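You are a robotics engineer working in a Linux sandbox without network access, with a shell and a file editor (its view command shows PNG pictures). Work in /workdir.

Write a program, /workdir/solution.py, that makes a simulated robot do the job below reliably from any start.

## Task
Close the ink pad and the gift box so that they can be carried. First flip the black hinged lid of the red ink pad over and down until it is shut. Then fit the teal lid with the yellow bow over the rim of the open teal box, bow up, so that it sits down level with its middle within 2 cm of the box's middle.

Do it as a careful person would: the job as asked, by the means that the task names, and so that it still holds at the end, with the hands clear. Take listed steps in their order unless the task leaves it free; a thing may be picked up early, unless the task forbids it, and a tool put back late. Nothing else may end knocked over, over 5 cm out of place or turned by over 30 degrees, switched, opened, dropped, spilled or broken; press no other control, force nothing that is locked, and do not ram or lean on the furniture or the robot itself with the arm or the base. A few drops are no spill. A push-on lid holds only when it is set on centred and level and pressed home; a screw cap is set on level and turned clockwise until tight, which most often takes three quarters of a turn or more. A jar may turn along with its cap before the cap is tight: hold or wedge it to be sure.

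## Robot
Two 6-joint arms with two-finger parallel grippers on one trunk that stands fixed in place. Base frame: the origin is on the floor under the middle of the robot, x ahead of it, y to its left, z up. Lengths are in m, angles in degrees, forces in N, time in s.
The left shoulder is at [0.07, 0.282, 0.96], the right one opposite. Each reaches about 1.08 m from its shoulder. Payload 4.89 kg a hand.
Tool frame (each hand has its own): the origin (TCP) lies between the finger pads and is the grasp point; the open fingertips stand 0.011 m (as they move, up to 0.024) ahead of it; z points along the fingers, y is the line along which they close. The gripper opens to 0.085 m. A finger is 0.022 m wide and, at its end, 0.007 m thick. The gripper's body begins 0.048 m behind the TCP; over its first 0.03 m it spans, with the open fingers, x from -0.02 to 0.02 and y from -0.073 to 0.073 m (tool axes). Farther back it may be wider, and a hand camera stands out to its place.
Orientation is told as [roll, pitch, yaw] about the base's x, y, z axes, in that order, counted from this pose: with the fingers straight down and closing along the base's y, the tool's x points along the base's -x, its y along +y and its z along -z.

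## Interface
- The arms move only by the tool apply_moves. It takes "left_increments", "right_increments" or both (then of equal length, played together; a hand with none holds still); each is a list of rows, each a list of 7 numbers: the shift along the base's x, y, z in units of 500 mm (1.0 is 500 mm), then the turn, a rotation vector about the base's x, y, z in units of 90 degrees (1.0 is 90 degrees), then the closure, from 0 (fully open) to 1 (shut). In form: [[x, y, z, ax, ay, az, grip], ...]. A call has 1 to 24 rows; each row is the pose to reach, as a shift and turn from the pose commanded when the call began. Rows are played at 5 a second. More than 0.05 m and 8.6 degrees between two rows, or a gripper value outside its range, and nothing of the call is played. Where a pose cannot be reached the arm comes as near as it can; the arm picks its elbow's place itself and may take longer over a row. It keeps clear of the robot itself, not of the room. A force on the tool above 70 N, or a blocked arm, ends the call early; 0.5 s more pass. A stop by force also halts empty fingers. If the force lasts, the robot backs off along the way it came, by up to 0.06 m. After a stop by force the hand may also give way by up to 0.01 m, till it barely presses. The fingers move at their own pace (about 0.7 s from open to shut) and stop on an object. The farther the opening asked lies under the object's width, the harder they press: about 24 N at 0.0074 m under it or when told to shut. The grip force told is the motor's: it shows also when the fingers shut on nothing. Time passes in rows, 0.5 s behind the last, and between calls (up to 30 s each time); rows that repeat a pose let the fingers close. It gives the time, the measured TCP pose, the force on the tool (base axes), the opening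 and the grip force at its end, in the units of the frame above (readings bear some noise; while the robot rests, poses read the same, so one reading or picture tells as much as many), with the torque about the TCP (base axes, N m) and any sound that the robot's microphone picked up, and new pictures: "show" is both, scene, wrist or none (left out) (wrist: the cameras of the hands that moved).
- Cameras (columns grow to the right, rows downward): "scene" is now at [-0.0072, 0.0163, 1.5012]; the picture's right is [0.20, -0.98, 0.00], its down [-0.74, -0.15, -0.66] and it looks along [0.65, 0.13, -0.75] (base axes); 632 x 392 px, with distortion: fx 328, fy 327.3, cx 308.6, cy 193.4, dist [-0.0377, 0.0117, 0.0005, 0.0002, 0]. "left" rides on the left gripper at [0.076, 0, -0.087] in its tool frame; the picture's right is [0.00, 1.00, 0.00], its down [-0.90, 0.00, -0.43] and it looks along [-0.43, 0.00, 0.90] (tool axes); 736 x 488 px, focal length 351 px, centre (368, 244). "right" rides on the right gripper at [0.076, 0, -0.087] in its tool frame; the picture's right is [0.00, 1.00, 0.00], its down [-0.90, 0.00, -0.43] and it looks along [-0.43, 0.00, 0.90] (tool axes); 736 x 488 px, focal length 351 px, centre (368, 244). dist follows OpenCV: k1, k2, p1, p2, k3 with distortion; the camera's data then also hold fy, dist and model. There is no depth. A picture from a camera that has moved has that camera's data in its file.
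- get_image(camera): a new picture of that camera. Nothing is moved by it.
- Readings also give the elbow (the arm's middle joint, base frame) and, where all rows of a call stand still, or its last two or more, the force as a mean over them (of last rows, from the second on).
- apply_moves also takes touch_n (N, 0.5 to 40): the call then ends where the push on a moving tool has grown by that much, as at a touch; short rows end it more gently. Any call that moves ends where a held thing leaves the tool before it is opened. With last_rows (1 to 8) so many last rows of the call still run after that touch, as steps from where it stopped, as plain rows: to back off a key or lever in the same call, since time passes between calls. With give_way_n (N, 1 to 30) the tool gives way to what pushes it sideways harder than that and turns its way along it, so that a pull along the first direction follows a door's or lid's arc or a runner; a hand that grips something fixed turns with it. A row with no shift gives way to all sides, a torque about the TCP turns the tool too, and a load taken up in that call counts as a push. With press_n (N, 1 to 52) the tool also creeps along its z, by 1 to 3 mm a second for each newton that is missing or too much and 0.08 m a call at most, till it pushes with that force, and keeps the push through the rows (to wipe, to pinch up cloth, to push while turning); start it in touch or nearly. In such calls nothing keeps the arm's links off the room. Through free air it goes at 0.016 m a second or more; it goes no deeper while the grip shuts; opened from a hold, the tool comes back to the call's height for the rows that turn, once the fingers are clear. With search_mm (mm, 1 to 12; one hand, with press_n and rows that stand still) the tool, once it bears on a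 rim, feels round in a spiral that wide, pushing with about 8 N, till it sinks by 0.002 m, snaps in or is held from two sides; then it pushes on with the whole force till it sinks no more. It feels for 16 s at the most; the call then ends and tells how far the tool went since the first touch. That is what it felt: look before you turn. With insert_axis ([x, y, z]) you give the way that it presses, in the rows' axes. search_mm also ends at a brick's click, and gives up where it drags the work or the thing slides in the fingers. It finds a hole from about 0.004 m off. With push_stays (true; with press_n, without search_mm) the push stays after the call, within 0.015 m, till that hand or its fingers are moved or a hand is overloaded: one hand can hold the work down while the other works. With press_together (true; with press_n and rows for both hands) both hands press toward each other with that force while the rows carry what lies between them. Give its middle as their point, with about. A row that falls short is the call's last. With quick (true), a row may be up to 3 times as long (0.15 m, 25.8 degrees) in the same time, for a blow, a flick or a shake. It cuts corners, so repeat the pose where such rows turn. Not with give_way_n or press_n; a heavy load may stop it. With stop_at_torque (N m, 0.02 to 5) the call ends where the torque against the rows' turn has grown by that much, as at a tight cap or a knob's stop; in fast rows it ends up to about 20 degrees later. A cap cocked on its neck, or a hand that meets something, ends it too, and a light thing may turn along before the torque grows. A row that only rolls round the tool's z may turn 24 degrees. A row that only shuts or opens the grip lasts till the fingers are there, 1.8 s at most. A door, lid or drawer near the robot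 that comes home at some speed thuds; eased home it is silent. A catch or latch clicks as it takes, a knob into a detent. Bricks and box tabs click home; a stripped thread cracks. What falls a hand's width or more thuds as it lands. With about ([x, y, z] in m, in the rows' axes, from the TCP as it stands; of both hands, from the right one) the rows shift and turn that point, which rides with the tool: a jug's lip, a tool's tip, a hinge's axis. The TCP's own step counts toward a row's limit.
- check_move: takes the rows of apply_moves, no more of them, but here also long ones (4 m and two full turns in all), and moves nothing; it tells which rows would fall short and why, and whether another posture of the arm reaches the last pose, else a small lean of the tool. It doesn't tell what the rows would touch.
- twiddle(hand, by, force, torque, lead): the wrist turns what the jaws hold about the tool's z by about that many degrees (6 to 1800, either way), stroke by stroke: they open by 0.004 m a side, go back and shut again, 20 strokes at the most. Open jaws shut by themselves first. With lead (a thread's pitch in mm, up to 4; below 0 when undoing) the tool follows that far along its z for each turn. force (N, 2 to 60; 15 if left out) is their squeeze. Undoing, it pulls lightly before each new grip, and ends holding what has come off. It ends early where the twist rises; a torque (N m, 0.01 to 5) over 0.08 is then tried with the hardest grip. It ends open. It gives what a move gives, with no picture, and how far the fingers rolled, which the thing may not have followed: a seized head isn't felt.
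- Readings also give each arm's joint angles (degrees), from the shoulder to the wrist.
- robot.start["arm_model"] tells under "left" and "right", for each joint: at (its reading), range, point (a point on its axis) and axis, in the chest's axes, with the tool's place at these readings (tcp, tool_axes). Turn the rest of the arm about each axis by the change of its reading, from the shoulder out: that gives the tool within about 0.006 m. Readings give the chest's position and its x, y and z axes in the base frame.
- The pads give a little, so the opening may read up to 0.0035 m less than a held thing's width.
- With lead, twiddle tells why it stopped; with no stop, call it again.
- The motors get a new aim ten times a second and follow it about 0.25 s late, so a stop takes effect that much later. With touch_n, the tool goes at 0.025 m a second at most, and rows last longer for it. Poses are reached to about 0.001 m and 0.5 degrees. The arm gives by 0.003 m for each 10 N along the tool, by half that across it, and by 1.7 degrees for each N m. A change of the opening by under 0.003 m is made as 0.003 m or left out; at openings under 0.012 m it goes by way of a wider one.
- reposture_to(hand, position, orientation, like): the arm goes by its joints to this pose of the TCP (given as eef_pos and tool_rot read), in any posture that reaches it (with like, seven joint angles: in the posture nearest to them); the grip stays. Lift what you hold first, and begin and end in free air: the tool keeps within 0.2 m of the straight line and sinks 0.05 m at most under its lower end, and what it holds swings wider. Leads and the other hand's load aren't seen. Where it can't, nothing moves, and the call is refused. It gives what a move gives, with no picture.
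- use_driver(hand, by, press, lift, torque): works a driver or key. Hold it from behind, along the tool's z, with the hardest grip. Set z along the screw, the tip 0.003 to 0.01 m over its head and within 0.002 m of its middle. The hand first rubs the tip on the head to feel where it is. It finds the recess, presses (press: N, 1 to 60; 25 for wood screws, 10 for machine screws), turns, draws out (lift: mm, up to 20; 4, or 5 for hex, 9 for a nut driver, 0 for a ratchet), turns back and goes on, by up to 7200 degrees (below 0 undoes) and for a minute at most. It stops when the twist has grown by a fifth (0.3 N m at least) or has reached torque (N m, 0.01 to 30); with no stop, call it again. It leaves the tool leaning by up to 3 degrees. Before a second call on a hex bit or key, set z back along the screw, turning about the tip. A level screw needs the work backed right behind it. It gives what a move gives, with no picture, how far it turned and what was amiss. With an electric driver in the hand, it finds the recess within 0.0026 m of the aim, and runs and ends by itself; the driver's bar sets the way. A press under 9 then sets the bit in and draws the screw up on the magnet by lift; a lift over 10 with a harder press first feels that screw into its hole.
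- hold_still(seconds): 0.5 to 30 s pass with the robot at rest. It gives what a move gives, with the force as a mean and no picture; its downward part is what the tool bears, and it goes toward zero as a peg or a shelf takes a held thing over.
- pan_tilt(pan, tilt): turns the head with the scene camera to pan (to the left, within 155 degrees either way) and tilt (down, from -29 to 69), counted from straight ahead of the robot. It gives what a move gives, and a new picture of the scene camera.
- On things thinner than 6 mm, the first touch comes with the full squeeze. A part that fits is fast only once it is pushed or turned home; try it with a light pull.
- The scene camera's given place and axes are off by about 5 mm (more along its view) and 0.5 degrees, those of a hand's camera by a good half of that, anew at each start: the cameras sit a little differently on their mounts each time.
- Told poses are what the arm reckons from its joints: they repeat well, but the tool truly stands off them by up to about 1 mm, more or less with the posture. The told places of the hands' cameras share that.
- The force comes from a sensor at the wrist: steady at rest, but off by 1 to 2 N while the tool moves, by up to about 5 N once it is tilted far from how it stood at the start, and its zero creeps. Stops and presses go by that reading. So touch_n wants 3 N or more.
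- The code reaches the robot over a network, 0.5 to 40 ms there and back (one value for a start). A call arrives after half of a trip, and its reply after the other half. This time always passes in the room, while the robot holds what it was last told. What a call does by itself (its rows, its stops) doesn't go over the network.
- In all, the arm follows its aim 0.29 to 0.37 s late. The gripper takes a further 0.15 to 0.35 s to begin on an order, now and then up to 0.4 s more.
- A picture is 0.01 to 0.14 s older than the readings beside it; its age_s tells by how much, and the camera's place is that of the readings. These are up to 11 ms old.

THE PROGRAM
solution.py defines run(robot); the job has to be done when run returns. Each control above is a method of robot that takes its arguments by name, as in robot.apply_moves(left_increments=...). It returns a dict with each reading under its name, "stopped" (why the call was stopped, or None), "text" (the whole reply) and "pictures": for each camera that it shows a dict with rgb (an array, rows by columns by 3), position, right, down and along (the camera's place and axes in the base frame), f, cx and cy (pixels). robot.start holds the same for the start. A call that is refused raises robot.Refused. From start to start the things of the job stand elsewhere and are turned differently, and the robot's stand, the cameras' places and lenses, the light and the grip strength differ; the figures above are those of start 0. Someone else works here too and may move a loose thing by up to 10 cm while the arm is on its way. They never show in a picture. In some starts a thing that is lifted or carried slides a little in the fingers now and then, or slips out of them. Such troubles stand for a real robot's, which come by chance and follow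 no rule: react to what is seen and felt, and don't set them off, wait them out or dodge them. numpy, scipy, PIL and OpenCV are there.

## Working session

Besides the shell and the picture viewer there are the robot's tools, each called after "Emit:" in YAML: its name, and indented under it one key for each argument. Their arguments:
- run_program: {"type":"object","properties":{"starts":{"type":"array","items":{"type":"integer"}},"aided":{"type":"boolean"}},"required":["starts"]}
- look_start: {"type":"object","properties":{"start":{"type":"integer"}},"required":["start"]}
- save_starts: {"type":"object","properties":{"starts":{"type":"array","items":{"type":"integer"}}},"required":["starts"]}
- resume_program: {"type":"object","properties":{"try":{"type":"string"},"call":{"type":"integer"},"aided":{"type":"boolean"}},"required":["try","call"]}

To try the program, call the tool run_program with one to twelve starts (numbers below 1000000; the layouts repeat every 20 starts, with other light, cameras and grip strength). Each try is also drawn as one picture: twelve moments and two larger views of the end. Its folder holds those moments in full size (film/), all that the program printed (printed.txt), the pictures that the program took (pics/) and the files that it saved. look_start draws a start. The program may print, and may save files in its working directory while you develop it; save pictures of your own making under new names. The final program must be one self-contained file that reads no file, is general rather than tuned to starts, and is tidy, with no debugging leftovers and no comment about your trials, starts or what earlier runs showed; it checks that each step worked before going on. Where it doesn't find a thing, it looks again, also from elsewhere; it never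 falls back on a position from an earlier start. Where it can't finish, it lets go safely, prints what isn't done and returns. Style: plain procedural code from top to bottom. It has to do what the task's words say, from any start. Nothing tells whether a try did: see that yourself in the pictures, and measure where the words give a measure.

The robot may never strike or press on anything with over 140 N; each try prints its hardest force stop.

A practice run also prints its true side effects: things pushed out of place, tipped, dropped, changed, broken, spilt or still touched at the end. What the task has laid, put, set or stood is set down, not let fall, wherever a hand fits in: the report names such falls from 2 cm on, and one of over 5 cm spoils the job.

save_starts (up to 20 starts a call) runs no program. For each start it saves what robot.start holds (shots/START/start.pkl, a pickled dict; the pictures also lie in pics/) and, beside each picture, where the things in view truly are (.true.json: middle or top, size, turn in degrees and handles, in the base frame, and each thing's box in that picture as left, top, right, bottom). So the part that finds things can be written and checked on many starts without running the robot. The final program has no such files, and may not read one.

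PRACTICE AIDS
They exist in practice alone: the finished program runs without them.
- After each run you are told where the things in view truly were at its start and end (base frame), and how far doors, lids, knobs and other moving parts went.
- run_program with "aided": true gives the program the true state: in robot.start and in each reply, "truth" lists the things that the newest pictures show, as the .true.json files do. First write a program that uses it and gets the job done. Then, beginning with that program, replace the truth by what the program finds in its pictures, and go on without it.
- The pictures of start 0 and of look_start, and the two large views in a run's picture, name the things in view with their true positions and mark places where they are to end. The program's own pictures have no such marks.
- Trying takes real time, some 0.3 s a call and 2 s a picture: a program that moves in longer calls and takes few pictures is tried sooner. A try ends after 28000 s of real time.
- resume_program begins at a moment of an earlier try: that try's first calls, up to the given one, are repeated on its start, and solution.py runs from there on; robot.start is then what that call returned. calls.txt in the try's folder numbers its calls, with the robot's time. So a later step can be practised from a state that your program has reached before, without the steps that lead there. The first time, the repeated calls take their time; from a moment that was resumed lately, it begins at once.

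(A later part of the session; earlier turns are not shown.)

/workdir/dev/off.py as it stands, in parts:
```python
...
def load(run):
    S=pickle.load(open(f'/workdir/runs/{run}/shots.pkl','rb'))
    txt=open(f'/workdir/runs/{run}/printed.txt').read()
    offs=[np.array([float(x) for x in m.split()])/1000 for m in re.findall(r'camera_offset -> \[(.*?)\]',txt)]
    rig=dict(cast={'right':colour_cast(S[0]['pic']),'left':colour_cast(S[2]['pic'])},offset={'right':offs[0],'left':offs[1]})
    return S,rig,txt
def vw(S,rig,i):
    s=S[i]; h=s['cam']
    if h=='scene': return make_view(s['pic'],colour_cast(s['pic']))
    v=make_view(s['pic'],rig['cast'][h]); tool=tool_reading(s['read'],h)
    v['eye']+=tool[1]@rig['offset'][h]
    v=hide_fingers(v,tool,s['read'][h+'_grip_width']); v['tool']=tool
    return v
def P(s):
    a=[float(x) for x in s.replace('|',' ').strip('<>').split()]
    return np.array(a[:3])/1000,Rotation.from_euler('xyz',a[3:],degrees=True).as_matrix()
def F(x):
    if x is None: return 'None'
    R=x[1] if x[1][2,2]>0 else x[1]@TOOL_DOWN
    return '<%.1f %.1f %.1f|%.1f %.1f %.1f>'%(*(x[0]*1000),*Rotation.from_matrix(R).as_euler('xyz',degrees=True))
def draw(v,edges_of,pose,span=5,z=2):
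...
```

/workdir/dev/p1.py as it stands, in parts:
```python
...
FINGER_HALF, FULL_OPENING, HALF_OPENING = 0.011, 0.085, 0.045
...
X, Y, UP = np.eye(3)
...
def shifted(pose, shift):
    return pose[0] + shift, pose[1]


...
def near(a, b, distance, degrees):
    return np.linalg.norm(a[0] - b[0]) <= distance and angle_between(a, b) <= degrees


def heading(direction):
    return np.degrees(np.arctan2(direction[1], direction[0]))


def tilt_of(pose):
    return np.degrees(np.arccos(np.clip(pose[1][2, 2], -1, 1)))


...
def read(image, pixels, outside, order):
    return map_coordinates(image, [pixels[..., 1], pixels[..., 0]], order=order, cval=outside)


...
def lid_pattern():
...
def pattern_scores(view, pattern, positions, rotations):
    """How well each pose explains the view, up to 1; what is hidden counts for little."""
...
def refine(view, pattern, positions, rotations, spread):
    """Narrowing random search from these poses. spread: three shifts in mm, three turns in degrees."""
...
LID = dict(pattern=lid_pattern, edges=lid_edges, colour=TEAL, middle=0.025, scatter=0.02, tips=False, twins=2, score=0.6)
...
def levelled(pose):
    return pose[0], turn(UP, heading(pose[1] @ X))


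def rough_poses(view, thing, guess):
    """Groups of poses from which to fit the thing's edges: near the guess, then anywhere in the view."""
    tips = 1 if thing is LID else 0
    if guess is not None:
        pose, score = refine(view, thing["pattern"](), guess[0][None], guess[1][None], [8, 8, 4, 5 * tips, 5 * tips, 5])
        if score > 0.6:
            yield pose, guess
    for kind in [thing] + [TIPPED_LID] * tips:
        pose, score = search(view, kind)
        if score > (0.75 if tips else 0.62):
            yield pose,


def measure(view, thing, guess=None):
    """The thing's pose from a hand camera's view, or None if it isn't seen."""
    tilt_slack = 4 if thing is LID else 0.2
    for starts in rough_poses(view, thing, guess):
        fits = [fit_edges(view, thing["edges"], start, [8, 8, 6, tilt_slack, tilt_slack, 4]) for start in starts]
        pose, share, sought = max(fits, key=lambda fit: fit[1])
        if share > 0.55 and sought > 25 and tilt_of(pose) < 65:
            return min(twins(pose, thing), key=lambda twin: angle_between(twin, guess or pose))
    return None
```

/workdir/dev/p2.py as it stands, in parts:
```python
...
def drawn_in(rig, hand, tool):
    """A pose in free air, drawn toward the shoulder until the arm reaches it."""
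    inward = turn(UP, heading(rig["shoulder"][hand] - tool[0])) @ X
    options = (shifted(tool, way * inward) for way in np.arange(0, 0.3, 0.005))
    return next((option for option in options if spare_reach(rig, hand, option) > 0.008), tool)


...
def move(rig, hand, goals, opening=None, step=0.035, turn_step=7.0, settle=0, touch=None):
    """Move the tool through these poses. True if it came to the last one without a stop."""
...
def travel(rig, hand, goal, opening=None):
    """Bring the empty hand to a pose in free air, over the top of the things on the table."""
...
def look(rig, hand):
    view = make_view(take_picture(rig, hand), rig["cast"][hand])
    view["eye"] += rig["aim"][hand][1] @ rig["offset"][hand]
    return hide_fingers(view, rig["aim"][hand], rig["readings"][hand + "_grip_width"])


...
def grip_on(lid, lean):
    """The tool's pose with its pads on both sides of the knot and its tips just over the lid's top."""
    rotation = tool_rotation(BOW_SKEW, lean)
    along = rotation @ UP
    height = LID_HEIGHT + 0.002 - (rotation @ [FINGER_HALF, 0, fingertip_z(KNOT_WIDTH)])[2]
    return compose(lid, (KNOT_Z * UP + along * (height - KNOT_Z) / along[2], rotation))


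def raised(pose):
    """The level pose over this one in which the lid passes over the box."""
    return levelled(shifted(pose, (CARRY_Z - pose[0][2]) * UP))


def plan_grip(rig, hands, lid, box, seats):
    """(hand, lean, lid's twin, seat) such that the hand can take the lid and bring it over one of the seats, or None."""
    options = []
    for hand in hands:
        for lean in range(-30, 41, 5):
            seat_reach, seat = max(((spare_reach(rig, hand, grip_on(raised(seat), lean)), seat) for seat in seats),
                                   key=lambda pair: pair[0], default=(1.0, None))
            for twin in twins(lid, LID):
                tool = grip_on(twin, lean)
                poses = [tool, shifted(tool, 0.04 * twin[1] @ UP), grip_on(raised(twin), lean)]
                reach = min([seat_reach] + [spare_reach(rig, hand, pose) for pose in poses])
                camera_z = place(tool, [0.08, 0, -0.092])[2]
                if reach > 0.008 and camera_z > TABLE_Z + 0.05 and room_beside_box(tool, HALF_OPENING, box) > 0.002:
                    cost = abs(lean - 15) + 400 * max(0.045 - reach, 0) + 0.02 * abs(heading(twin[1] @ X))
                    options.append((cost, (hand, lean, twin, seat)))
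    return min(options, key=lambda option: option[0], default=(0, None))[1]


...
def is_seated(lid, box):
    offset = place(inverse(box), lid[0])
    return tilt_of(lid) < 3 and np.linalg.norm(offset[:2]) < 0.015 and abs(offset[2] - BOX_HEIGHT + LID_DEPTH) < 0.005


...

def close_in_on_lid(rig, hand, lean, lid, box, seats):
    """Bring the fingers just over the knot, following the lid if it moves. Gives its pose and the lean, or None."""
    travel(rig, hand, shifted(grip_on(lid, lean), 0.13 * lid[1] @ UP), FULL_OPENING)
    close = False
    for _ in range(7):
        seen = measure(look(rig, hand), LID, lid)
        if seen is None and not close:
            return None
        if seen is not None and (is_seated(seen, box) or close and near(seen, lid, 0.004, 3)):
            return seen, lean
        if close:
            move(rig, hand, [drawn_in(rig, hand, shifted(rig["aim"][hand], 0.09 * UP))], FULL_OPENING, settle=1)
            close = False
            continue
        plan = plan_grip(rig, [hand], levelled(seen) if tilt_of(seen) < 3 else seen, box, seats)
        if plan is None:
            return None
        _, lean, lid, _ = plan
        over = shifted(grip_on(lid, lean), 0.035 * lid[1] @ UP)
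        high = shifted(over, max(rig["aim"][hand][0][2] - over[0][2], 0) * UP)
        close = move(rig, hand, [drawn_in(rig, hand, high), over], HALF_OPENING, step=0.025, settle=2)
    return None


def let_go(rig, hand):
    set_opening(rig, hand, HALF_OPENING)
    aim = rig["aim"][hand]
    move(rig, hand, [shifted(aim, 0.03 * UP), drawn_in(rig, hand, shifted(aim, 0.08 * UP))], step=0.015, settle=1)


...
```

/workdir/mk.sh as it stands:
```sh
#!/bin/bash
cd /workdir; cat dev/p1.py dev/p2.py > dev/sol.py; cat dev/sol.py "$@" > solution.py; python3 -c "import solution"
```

Emit:
run_program:
  starts: [27,31,33,34,35,36,38,39]
  aided: true

```text
start 27: the program ran to its end; ended at 217 s after 117 calls; force stops 0; side effects: none; picture: runs/014_start27/film.png
truly, at the start (base frame, m): ink pad lid middle [0.898, 0.24, 0.803], turned to 100.3 degrees (shut 0.0, open 180.0); box lid middle [0.789, -0.217, 0.786], turned 158.0 degrees; gift box middle [0.847, 0.009, 0.808], turned 140.0 degrees; ink pad middle [0.852, 0.24, 0.766], turned -90.0 degrees; craft glue bottle middle [0.978, 0.335, 0.772], turned -20.0 degrees; craft glue nozzle middle [0.994, 0.378, 0.772], turned -20.0 degrees
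truly, at the end (base frame, m): ink pad lid middle [0.85, 0.24, 0.773], turned to -0.0 degrees (shut 0.0, open 180.0); box lid middle [0.848, 0.007, 0.857], turned -130.0 degrees; gift box middle [0.848, 0.008, 0.808], turned 140.0 degrees
truly, parts that move: ink pad lid turns from 0 (shut) to 180 (open) degrees: 100.3 at the start, -0 to 100.3 on the way, -0 at the end; orange envelope end turns from 0 (shut) to 70 (open) degrees: -0.6 at the start, -0.6 to -0.6 on the way, -0.6 at the end; orange envelope end turns from 0 (shut) to 70 (open) degrees: 0.1 at the start, 0.1 to 0.1 on the way, 0.1 at the end; orange envelope end turns from 0 (shut) to 70 (open) degrees: -0.6 at the start, -0.6 to -0.6 on the way, -0.6 at the end; orange envelope flap turns from 0 (shut) to 178 (open) degrees: -0 at the start, -0 to -0 on the way, -0 at the end; green envelope end turns from 0 (shut) to 70 (open) degrees: 0.1 at the start, 0.1 to 0.1 on the way, 0.1 at the end; green envelope end turns from 0 (shut) to 70 (open) degrees: -0.6 at the start, -0.6 to -0.6 on the way, -0.6 at the end

start 31: the program ran to its end; ended at 174 s after 93 calls; force stops 0; side effects: none; picture: runs/014_start31/film.png
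truly, at the start (base frame, m): ink pad lid middle [0.898, 0.19, 0.803], turned to 100.3 degrees (shut 0.0, open 180.0); box lid middle [0.84, -0.253, 0.786], turned -136.0 degrees; gift box middle [0.838, 0.015, 0.808], turned 50.0 degrees; ink pad middle [0.852, 0.19, 0.766], turned -90.0 degrees
truly, at the end (base frame, m): ink pad lid middle [0.85, 0.19, 0.773], turned to -0.0 degrees (shut 0.0, open 180.0); box lid middle [0.836, 0.014, 0.857], turned -130.0 degrees; gift box middle [0.837, 0.014, 0.808], turned 50.0 degrees
truly, parts that move: ink pad lid turns from 0 (shut) to 180 (open) degrees: 100.3 at the start, -0 to 100.3 on the way, -0 at the end; orange envelope end turns from 0 (shut) to 70 (open) degrees: -0.6 at the start, -0.6 to -0.6 on the way, -0.6 at the end; orange envelope end turns from 0 (shut) to 70 (open) degrees: 0.1 at the start, 0.1 to 0.1 on the way, 0.1 at the end; orange envelope end turns from 0 (shut) to 70 (open) degrees: -0.6 at the start, -0.6 to -0.6 on the way, -0.6 at the end; orange envelope flap turns from 0 (shut) to 178 (open) degrees: -0 at the start, -0 to -0 on the way, -0 at the end; green envelope end turns from 0 (shut) to 70 (open) degrees: 0.1 at the start, 0.1 to 0.1 on the way, 0.1 at the end; green envelope end turns from 0 (shut) to 70 (open) degrees: 0.1 at the start, 0.1 to 0.1 on the way, 0.1 at the end; green envelope end turns from 0 (shut) to 70 (open) degrees: -0.6 at the start, -0.6 to -0.6 on the way, -0.6 at the end

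start 33: the program ran to its end; ended at 177 s after 93 calls; force stops 0; side effects: none; picture: runs/014_start33/film.png
truly, at the start (base frame, m): ink pad lid middle [0.898, 0.19, 0.803], turned to 100.3 degrees (shut 0.0, open 180.0); box lid middle [0.799, -0.225, 0.786], turned -60.0 degrees; gift box middle [0.84, -0.022, 0.808], turned 138.0 degrees; ink pad middle [0.852, 0.19, 0.766], turned -90.0 degrees
truly, at the end (base frame, m): ink pad lid middle [0.85, 0.19, 0.773], turned to -0.0 degrees (shut 0.0, open 180.0); box lid middle [0.84, -0.023, 0.857], turned 49.0 degrees; gift box middle [0.84, -0.022, 0.808], turned 139.0 degrees
truly, parts that move: ink pad lid turns from 0 (shut) to 180 (open) degrees: 100.3 at the start, -0 to 100.3 on the way, -0 at the end; orange envelope end turns from 0 (shut) to 70 (open) degrees: -0.6 at the start, -0.6 to -0.6 on the way, -0.6 at the end; orange envelope end turns from 0 (shut) to 70 (open) degrees: 0.1 at the start, 0.1 to 0.1 on the way, 0.1 at the end; orange envelope end turns from 0 (shut) to 70 (open) degrees: -0.6 at the start, -0.6 to -0.6 on the way, -0.6 at the end; orange envelope flap turns from 0 (shut) to 178 (open) degrees: -0 at the start, -0 to -0 on the way, -0 at the end; green envelope end turns from 0 (shut) to 70 (open) degrees: 0.1 at the start, 0.1 to 0.1 on the way, 0.1 at the end; green envelope end turns from 0 (shut) to 70 (open) degrees: -0.6 at the start, -0.6 to -0.6 on the way, -0.6 at the end

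start 34: the program ran to its end; ended at 135 s after 72 calls; force stops 0; side effects: gift box lid was dropped, not set down; picture: runs/014_start34/film.png
truly, at the start (base frame, m): ink pad lid middle [0.848, 0.14, 0.803], turned to 100.3 degrees (shut 0.0, open 180.0); box lid middle [0.788, -0.325, 0.786], turned -72.0 degrees; gift box middle [0.694, -0.072, 0.808], turned -15.0 degrees; green envelope end middle [0.946, -0.279, 0.76], turned to 0.1 degrees (shut 0.0, open 70.0); ink pad middle [0.802, 0.14, 0.766], turned -90.0 degrees; gift envelope middle [1.02, -0.275, 0.76], turned 3.0 degrees
truly, at the end (base frame, m): ink pad lid middle [0.8, 0.14, 0.773], turned to -0.0 degrees (shut 0.0, open 180.0); box lid middle [0.741, -0.3, 0.787], turned -174.0 degrees; gift box middle [0.694, -0.072, 0.808], turned -15.0 degrees
truly, parts that move: ink pad lid turns from 0 (shut) to 180 (open) degrees: 100.3 at the start, -0 to 100.3 on the way, -0 at the end; green envelope end turns from 0 (shut) to 70 (open) degrees: 0.1 at the start, 0.1 to 0.1 on the way, 0.1 at the end; orange envelope end turns from 0 (shut) to 70 (open) degrees: -0.6 at the start, -0.6 to -0.6 on the way, -0.6 at the end; orange envelope end turns from 0 (shut) to 70 (open) degrees: 0.1 at the start, 0.1 to 0.1 on the way, 0.1 at the end; orange envelope end turns from 0 (shut) to 70 (open) degrees: -0.6 at the start, -0.6 to -0.6 on the way, -0.6 at the end; orange envelope flap turns from 0 (shut) to 178 (open) degrees: -0 at the start, -0 to -0 on the way, -0 at the end; green envelope end turns from 0 (shut) to 70 (open) degrees: 0.1 at the start, 0.1 to 0.1 on the way, 0.1 at the end; green envelope end turns from 0 (shut) to 70 (open) degrees: -0.6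 at the start, -0.6 to -0.6 on the way, -0.6 at the end

start 35: the program ran to its end; ended at 176 s after 93 calls; force stops 0; side effects: none; picture: runs/014_start35/film.png
truly, at the start (base frame, m): ink pad lid middle [0.898, 0.19, 0.803], turned to 100.3 degrees (shut 0.0, open 180.0); box lid middle [0.874, -0.24, 0.786], turned -152.0 degrees; gift box middle [0.826, 0.003, 0.808], turned -135.0 degrees; ink pad middle [0.852, 0.19, 0.766], turned -90.0 degrees; craft glue bottle middle [0.978, 0.285, 0.772], turned -20.0 degrees; craft glue nozzle middle [0.993, 0.328, 0.772], turned -20.0 degrees
truly, at the end (base frame, m): ink pad lid middle [0.85, 0.19, 0.773], turned to -0.0 degrees (shut 0.0, open 180.0); box lid middle [0.825, 0.001, 0.857], turned -134.0 degrees; gift box middle [0.826, 0.002, 0.808], turned -134.0 degrees
truly, parts that move: ink pad lid turns from 0 (shut) to 180 (open) degrees: 100.3 at the start, -0 to 100.3 on the way, -0 at the end; orange envelope end turns from 0 (shut) to 70 (open) degrees: -0.6 at the start, -0.6 to -0.6 on the way, -0.6 at the end; orange envelope end turns from 0 (shut) to 70 (open) degrees: 0.1 at the start, 0.1 to 0.1 on the way, 0.1 at the end; orange envelope flap turns from 0 (shut) to 178 (open) degrees: -0 at the start, -0 to -0 on the way, -0 at the end; green envelope end turns from 0 (shut) to 70 (open) degrees: 0.1 at the start, 0.1 to 0.1 on the way, 0.1 at the end; orange envelope end turns from 0 (shut) to 70 (open) degrees: -0.6 at the start, -0.6 to -0.6 on the way, -0.6 at the end; green envelope end turns from 0 (shut) to 70 (open) degrees: 0.1 at the start, 0.1 to 0.1 on the way, 0.1 at the end; green envelope end turns from 0 (shut) to 70 (open) degrees: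 -0.6 at the start, -0.6 to -0.6 on the way, -0.6 at the end

start 36: the program ran to its end; ended at 124 s after 67 calls; force stops 0; side effects: gift box lid was dropped, not set down; picture: runs/014_start36/film.png
truly, at the start (base frame, m): ink pad lid middle [0.898, 0.19, 0.803], turned to 100.3 degrees (shut 0.0, open 180.0); box lid middle [0.875, -0.27, 0.786], turned 2.0 degrees; gift box middle [0.833, 0.011, 0.808], turned -113.0 degrees; ink pad middle [0.852, 0.19, 0.766], turned -90.0 degrees; craft glue bottle middle [0.978, 0.285, 0.772], turned -20.0 degrees; craft glue nozzle middle [0.993, 0.328, 0.772], turned -20.0 degrees; quilled triangle middle [1.021, 0.493, 0.762], turned -90.0 degrees
truly, at the end (base frame, m): ink pad lid middle [0.85, 0.19, 0.773], turned to -0.0 degrees (shut 0.0, open 180.0); box lid middle [0.775, -0.21, 0.786], turned -27.0 degrees; gift box middle [0.833, 0.011, 0.808], turned -113.0 degrees
truly, parts that move: ink pad lid turns from 0 (shut) to 180 (open) degrees: 100.3 at the start, -0 to 100.3 on the way, -0 at the end; orange envelope end turns from 0 (shut) to 70 (open) degrees: -0.6 at the start, -0.6 to -0.6 on the way, -0.6 at the end; orange envelope end turns from 0 (shut) to 70 (open) degrees: 0.1 at the start, 0.1 to 0.1 on the way, 0.1 at the end; orange envelope end turns from 0 (shut) to 70 (open) degrees: -0.6 at the start, -0.6 to -0.6 on the way, -0.6 at the end; orange envelope flap turns from 0 (shut) to 178 (open) degrees: -0 at the start, -0 to -0 on the way, -0 at the end; green envelope end turns from 0 (shut) to 70 (open) degrees: 0.1 at the start, 0.1 to 0.1 on the way, 0.1 at the end; green envelope end turns from 0 (shut) to 70 (open) degrees: 0.1 at the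 start, 0.1 to 0.1 on the way, 0.1 at the end; green envelope end turns from 0 (shut) to 70 (open) degrees: -0.6 at the start, -0.6 to -0.6 on the way, -0.6 at the end

start 38: the program ran to its end; ended at 121 s after 63 calls; force stops 0; side effects: gift box lid was dropped, not set down; picture: runs/014_start38/film.png
truly, at the start (base frame, m): ink pad lid middle [0.848, 0.24, 0.803], turned to 100.3 degrees (shut 0.0, open 180.0); box lid middle [0.78, -0.224, 0.786], turned 41.0 degrees; gift box middle [0.729, -0.015, 0.808], turned 9.0 degrees; ink pad middle [0.802, 0.24, 0.766], turned -90.0 degrees; craft glue bottle middle [0.928, 0.335, 0.772], turned -20.0 degrees; craft glue nozzle middle [0.944, 0.378, 0.772], turned -20.0 degrees; green envelope end middle [0.946, -0.179, 0.76], turned to 0.1 degrees (shut 0.0, open 70.0)
truly, at the end (base frame, m): ink pad lid middle [0.8, 0.24, 0.773], turned to -0.0 degrees (shut 0.0, open 180.0); box lid middle [0.752, -0.222, 0.786], turned 4.0 degrees; gift box middle [0.729, -0.015, 0.808], turned 9.0 degrees
truly, parts that move: ink pad lid turns from 0 (shut) to 180 (open) degrees: 100.3 at the start, -0 to 100.3 on the way, -0 at the end; green envelope end turns from 0 (shut) to 70 (open) degrees: 0.1 at the start, 0.1 to 0.1 on the way, 0.1 at the end; orange envelope end turns from 0 (shut) to 70 (open) degrees: -0.6 at the start, -0.6 to -0.6 on the way, -0.6 at the end; orange envelope end turns from 0 (shut) to 70 (open) degrees: 0.1 at the start, 0.1 to 0.1 on the way, 0.1 at the end; orange envelope flap turns from 0 (shut) to 178 (open) degrees: -0 at the start, -0 to -0 on the way, -0 at the end; green envelope end turns from 0 (shut) to 70 (open) degrees: 0.1 at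 the start, 0.1 to 0.1 on the way, 0.1 at the end; green envelope end turns from 0 (shut) to 70 (open) degrees: -0.6 at the start, -0.6 to -0.6 on the way, -0.6 at the end; orange envelope end turns from 0 (shut) to 70 (open) degrees: -0.6 at the start, -0.6 to -0.6 on the way, -0.6 at the end

start 39: the program ran to its end; ended at 331 s after 171 calls; force stops 0; side effects: none; picture: runs/014_start39/film.png
truly, at the start (base frame, m): ink pad lid middle [0.848, 0.19, 0.803], turned to 100.3 degrees (shut 0.0, open 180.0); box lid middle [0.685, -0.149, 0.786], turned 89.0 degrees; gift box middle [0.874, -0.055, 0.808], turned 17.0 degrees
truly, at the end (base frame, m): ink pad lid middle [0.8, 0.19, 0.773], turned to -0.0 degrees (shut 0.0, open 180.0); box lid middle [0.874, -0.056, 0.857], turned 16.0 degrees; gift box middle [0.874, -0.055, 0.808], turned 16.0 degrees
truly, parts that move: ink pad lid turns from 0 (shut) to 180 (open) degrees: 100.3 at the start, -0 to 100.3 on the way, -0 at the end; orange envelope end turns from 0 (shut) to 70 (open) degrees: -0.6 at the start, -0.6 to -0.6 on the way, -0.6 at the end; orange envelope end turns from 0 (shut) to 70 (open) degrees: 0.1 at the start, 0.1 to 0.1 on the way, 0.1 at the end; orange envelope flap turns from 0 (shut) to 178 (open) degrees: -0 at the start, -0 to -0 on the way, -0 at the end; orange envelope end turns from 0 (shut) to 70 (open) degrees: -0.6 at the start, -0.6 to -0.6 on the way, -0.6 at the end; green envelope end turns from 0 (shut) to 70 (open) degrees: 0.1 at the start, 0.1 to 0.1 on the way, 0.1 at the end; green envelope end turns from 0 (shut) to 70 (open) degrees: -0.6 at the start, -0.6 to -0.6 on the way, -0.6 at the end; green envelope end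 turns from 0 (shut) to 70 (open) degrees: 0.1 at the start, 0.1 to 0.1 on the way, 0.1 at the end
```

```bash
cd /workdir; N=1000 python3 ev.py 014
```

```text
014_start27 Done: th 58.2:box lid->([0.839, -0.181, 0.786], 154.0, 0) 
   74.1:DROPr=0.135 90.4:box lid->([0.827, -0.138, 0.828], -124.0, 45) 110.9:lid_in_hand -> (None 116.1:takeFAIL 
   153.4:DROPr=0.135 169.6:box lid->([0.851, -0.141, 0.828], -157.0, 45) 193.2:slide[ 3. -0. -2.  1.  6. -2.]
014_start31 Done: th 
   68.5:DROPr=0.125 85.0:box lid->([0.826, -0.122, 0.828], -116.0, 45) 
   111.5:DROPr=0.130 128.6:box lid->([0.834, -0.128, 0.828], -97.0, 45) 162.1:touch
014_start33 Done: th 60.7:box lid->([0.855, -0.25, 0.786], -60.0, 0) 
   77.3:DROPr=0.054 94.2:box lid->([0.853, -0.135, 0.841], 41.0, 40) 
   116.5:DROPr=0.111 133.0:box lid->([0.857, -0.142, 0.84], 50.0, 39) 165.3:touch
014_start34 Not done 58.0:box lid->([0.769, -0.238, 0.786], -72.0, 0) 
   86.1:DROPr=0.093 102.2:box lid->([0.741, -0.3, 0.787], -174.0, 160)
014_start35 Done: th 
   68.3:DROPr=0.041 85.3:box lid->([0.849, -0.106, 0.841], -138.0, 41) 94.7:box lid->([0.822, -0.179, 0.825], -147.0, 40) 99.3:box lid->([0.818, -0.172, 0.786], -154.0, 0) 
   114.9:DROPr=0.127 131.3:box lid->([0.839, -0.138, 0.828], -152.0, 45)
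014_start36 Not done 58.5:box lid->([0.866, -0.209, 0.786], 2.0, 0) 
   73.0:DROPr=0.084 89.6:box lid->([0.775, -0.21, 0.786], -27.0, 180)
014_start38 Not done 
   67.7:DROPr=0.066 84.4:box lid->([0.752, -0.222, 0.786], 4.0, 180)
014_start39 Done: th 
   70.6:DROPr=0.110 87.1:box lid->([0.764, -0.105, 0.828], 28.0, 45) 
   114.5:DROPr=0.094 131.7:box lid->([0.761, -0.089, 0.828], 18.0, 46) 145.9:closeFAIL 180.6:closeFAIL 206.3:closeFAIL 241.0:closeFAIL 266.0:closeFAIL 317.8:touch
```

```bash
cd /workdir; cat > lg.sh <<'E'
#!/bin/bash
grep -v '^$' /workdir/runs/$1/printed.txt | awk -v a=$2 -v b=$3 '{if ($1+0>0) t=$1+0} t>=a && t<=b' | grep -v is_seated | cut -c1-${4:-190}
E
chmod +x lg.sh; ./lg.sh 014_start27 95 117; echo; ./lg.sh 014_start35 84 100; echo; ./lg.sh 014_start39 131 146
```

```text
 95.3 plan_grip -> (right,15,<836.5 -121.5 808.2|3.7 -45.2 55.2>,<846.5 8.4 760.5|0.0 -0.1 50.2>) 
 99.6 pic 20 right 
 99.6 measure LID -> <840.9 -117.8 808.4|0.3 -46.6 56.7> ((0.844,122),(0.851,121))
 99.6 plan_grip -> (right,15,<840.9 -117.8 808.4|0.3 -46.6 56.7>,<846.5 8.4 760.5|0.0 -0.1 50.2>) 
102.2 pic 21 right 
102.2 measure LID -> <837.6 -121.7 809.7|-0.1 -45.2 56.5> ((0.599,167),(0.587,167))
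104.0 pic 22 right 
104.0 measure LID -> <837.5 -121.9 809.5|0.3 -45.5 56.6> ((0.734,109),(0.771,109))
104.0 plan_grip -> (right,15,<837.5 -121.9 809.5|0.3 -45.5 56.6>,<846.5 8.4 760.5|0.0 -0.1 50.2>) 
106.4 pic 23 right 
106.4 measure LID -> <837.6 -121.5 809.6|0.0 -45.4 56.7> ((0.6,165),(0.582,165))
106.4 close_in_on_lid right -> (<837.6 -121.5 809.6|0.0 -45.4 56.7>,15) 
110.9 pic 24 right  TRUE box lid ([0.826, -0.138, 0.828], -123.0, 45)
110.9 search LID -> (<852.8 -103.5 760.0|0.0 0.0 55.2>,0.289) 
110.9 search . -> (<862.3 -103.4 813.1|14.4 61.6 -117.2>,0.707) 
110.9 measure LID -> None ((0.333,141),(0.531,162))
110.9 lid_in_hand -> (None,.) 
116.1 take_lid -> None 

 85.3 pic 17 right  TRUE box lid ([0.849, -0.106, 0.841], -138.0, 41)
 85.3 search LID -> (<858.6 -85.1 760.0|0.0 0.0 43.5>,0.616) 
 85.3 search . -> (<846.8 -86.8 812.8|26.0 -19.6 44.3>,0.995) 
 85.3 measure LID -> <844.4 -88.4 817.2|31.3 -21.4 42.8> ((0.876,105))
 90.4 plan_grip -> (right,15,<844.4 -88.4 817.2|31.3 -21.4 42.8>,<826.3 2.0 759.6|-0.0 -0.1 45.7>) 
 94.7 pic 18 right  TRUE box lid ([0.822, -0.179, 0.825], -147.0, 40)
 94.7 search LID -> (<828.8 -124.2 760.0|0.0 0.0 -70.1>,0.399) 
 94.7 search . -> (<823.8 -132.3 795.3|47.8 -2.9 26.0>,0.865) 
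 94.7 measure LID -> <820.2 -146.6 806.0|43.6 -0.2 31.9> ((0.885,104))
 94.7 plan_grip -> (right,15,<820.2 -146.6 806.0|43.6 -0.2 31.9>,<826.3 2.0 759.6|-0.0 -0.1 45.7>) 
 99.3 pic 19 right  TRUE box lid ([0.818, -0.172, 0.786], -154.0, 0)
 99.3 search LID -> (<815.2 -171.2 760.0|0.0 0.0 -151.9>,0.761) 
 99.3 measure LID -> <818.4 -171.4 758.5|0.4 -0.2 26.2> ((0.821,134))

131.7 pic 24 right  TRUE box lid ([0.761, -0.089, 0.828], 18.0, 46) TRUE gift box ([0.874, -0.055, 0.808], 16.0, 0)
131.7 search LID -> (<755.5 -72.4 760.0|0.0 0.0 18.9>,0.544) 
131.7 search . -> (<779.7 -82.0 804.2|3.7 50.9 -161.8>,0.949) 
131.7 measure LID -> <780.1 -84.8 808.3|0.8 46.8 -162.1> ((0.889,90))
137.0 plan_grip -> (right,15,<780.1 -84.8 808.3|-0.8 -46.8 17.9>,<874.2 -55.9 759.9|0.0 -0.0 16.7>) 
141.1 pic 25 right 
141.1 measure LID -> <786.6 -82.0 809.5|1.1 -47.5 19.1> ((0.77,126),(0.752,125))
141.1 plan_grip -> (right,15,<786.6 -82.0 809.5|1.1 -47.5 19.1>,<874.2 -55.9 759.9|0.0 -0.0 16.7>) 
144.0 pic 26 right 
144.0 measure LID -> <781.0 -82.9 810.3|0.0 -46.2 17.7> ((0.655,168),(0.659,167))
145.9 pic 27 right 
145.9 search LID -> (<688.0 -27.9 760.0|0.0 0.0 47.1>,0.355) 
145.9 search . -> (<858.5 -89.7 795.1|-83.2 -78.0 55.2>,0.645) 
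145.9 measure LID -> None 
145.9 close_in_on_lid right -> None 
```

```bash
cd /workdir; cat > /tmp/t.py <<'E'
import sys; sys.path.insert(0,'/workdir/dev')
from off import *
ims=[]
for run,lid,ii in [('014_start27','837.6 -121.5 809.6|0.0 -45.4 56.7',(23,24)),('014_start39','781.0 -82.9 810.3|0.0 -46.2 17.7',(25,27))]:
    S,rig,_=load(run)
    ims.append(np.hstack([draw(vw(S,rig,i),lid_edges,P(lid),8,1) for i in ii]))
    for i in ii:
        v=vw(S,rig,i); g=P(lid); print(F(v['tool']),pattern_scores(v,lid_pattern(),g[0][None],g[1][None]),refine(v,lid_pattern(),g[0][None],g[1][None],[8,8,4,5,5,5])[1])
Image.fromarray(np.vstack(ims)).save('/tmp/a.png')
E
python3 /tmp/t.py
```

```text
<800.1 -179.8 871.6|-10.8 -59.8 71.6> [0.68712269] 0.842590189716819
<813.3 -158.4 847.6|-10.9 -59.6 71.6> [0.43728629] 0.7077907827025833
<646.0 -125.5 934.6|-13.0 -61.1 34.0> [0.73761058] 0.7993057672818279
<719.2 -107.8 960.0|-10.4 -62.1 34.1> [0.41611463] 0.6043611378178029
```

View /tmp/a.png

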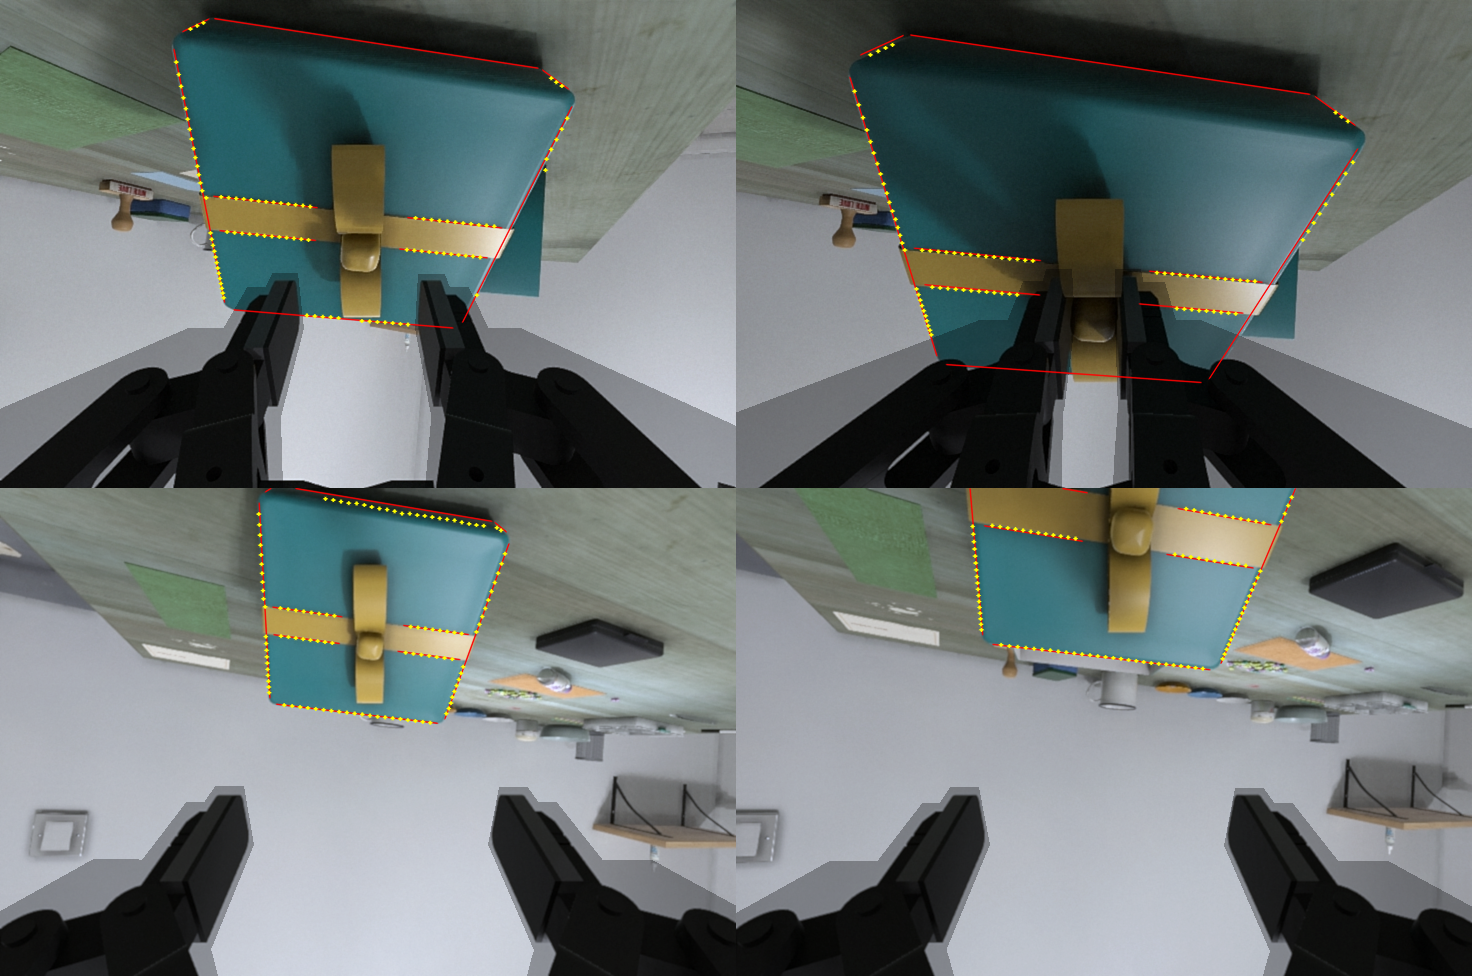

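```bash
cd /workdir; python3 - <<'E'
p=open('dev/p1.py').read()
p=p.replace('''        if share > 0.55 and sought > 25 and tilt_of(pose) < 65:
''','''        expected = guess is not None and near(pose, guess, 0.003, 2)
        if share > (0.4 if expected else 0.55) and sought > 25 and tilt_of(pose) < 65:
''')
p=p.replace("        if score > 0.6:\n            yield pose, guess","        if score > 0.55:\n            yield pose, guess")
open('dev/p1.py','w').write(p)
p=open('dev/p2.py').read()
a=p.index('def close_in_on_lid'); b=p.index('def let_go')
p=p[:a]+'''def over_knot(lid, lean, height):
    return shifted(grip_on(lid, lean), height * lid[1] @ UP)


def close_in_on_lid(rig, hand, lean, lid, box, seats):
    """Bring the fingers just over the knot, following the lid if it moves. Gives its pose and the lean, or None."""
    travel(rig, hand, over_knot(lid, lean, 0.13), FULL_OPENING)
    close = False
    for _ in range(8):
        seen = measure(look(rig, hand), LID, lid)
        if close and (seen is None or not near(seen, lid, 0.015, 8)):
            move(rig, hand, [drawn_in(rig, hand, over_knot(lid, lean, 0.13))], FULL_OPENING, settle=1)
            close = False
            continue
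        if seen is None:
            return None
        if is_seated(seen, box) or close and near(seen, lid, 0.004, 3):
            return seen, lean
        lid = levelled(seen) if tilt_of(seen) < 2.5 else seen
        if not close:
            plan = plan_grip(rig, [hand], lid, box, seats)
            if plan is None:
                return None
            _, lean, lid, _ = plan
            travel(rig, hand, over_knot(lid, lean, 0.12))
        close = move(rig, hand, [over_knot(lid, lean, 0.035)], HALF_OPENING, step=0.025, settle=2)
    return None


'''+p[b:]
p=p.replace('''    move(rig, hand, [shifted(aim, 0.03 * UP), drawn_in(rig, hand, shifted(aim, 0.08 * UP))], step=0.015, settle=1)''','''    back = shifted(aim, 0.015 * UP - 0.015 * aim[1] @ UP)
    move(rig, hand, [back, drawn_in(rig, hand, shifted(back, 0.05 * UP))], step=0.015, settle=1)''')
p=p.replace("poses = [tool, shifted(tool, 0.04 * twin[1] @ UP), grip_on(raised(twin), lean)]","poses = [tool, over_knot(twin, lean, 0.04), grip_on(raised(twin), lean)]")
p=p.replace('''                    cost = abs(lean - 15) + 400 * max(0.045 - reach, 0) + 0.02 * abs(heading(twin[1] @ X))
''','''                    cost = (abs(lean - 15) + 400 * max(0.045 - reach, 0) + 0.02 * abs(heading(twin[1] @ X))
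                            + 1.5 * max(130 - tilt_of(tool), 0))
''')
open('dev/p2.py','w').write(p)
E
./mk.sh dev/shim.py
```

```text
(no output)
```

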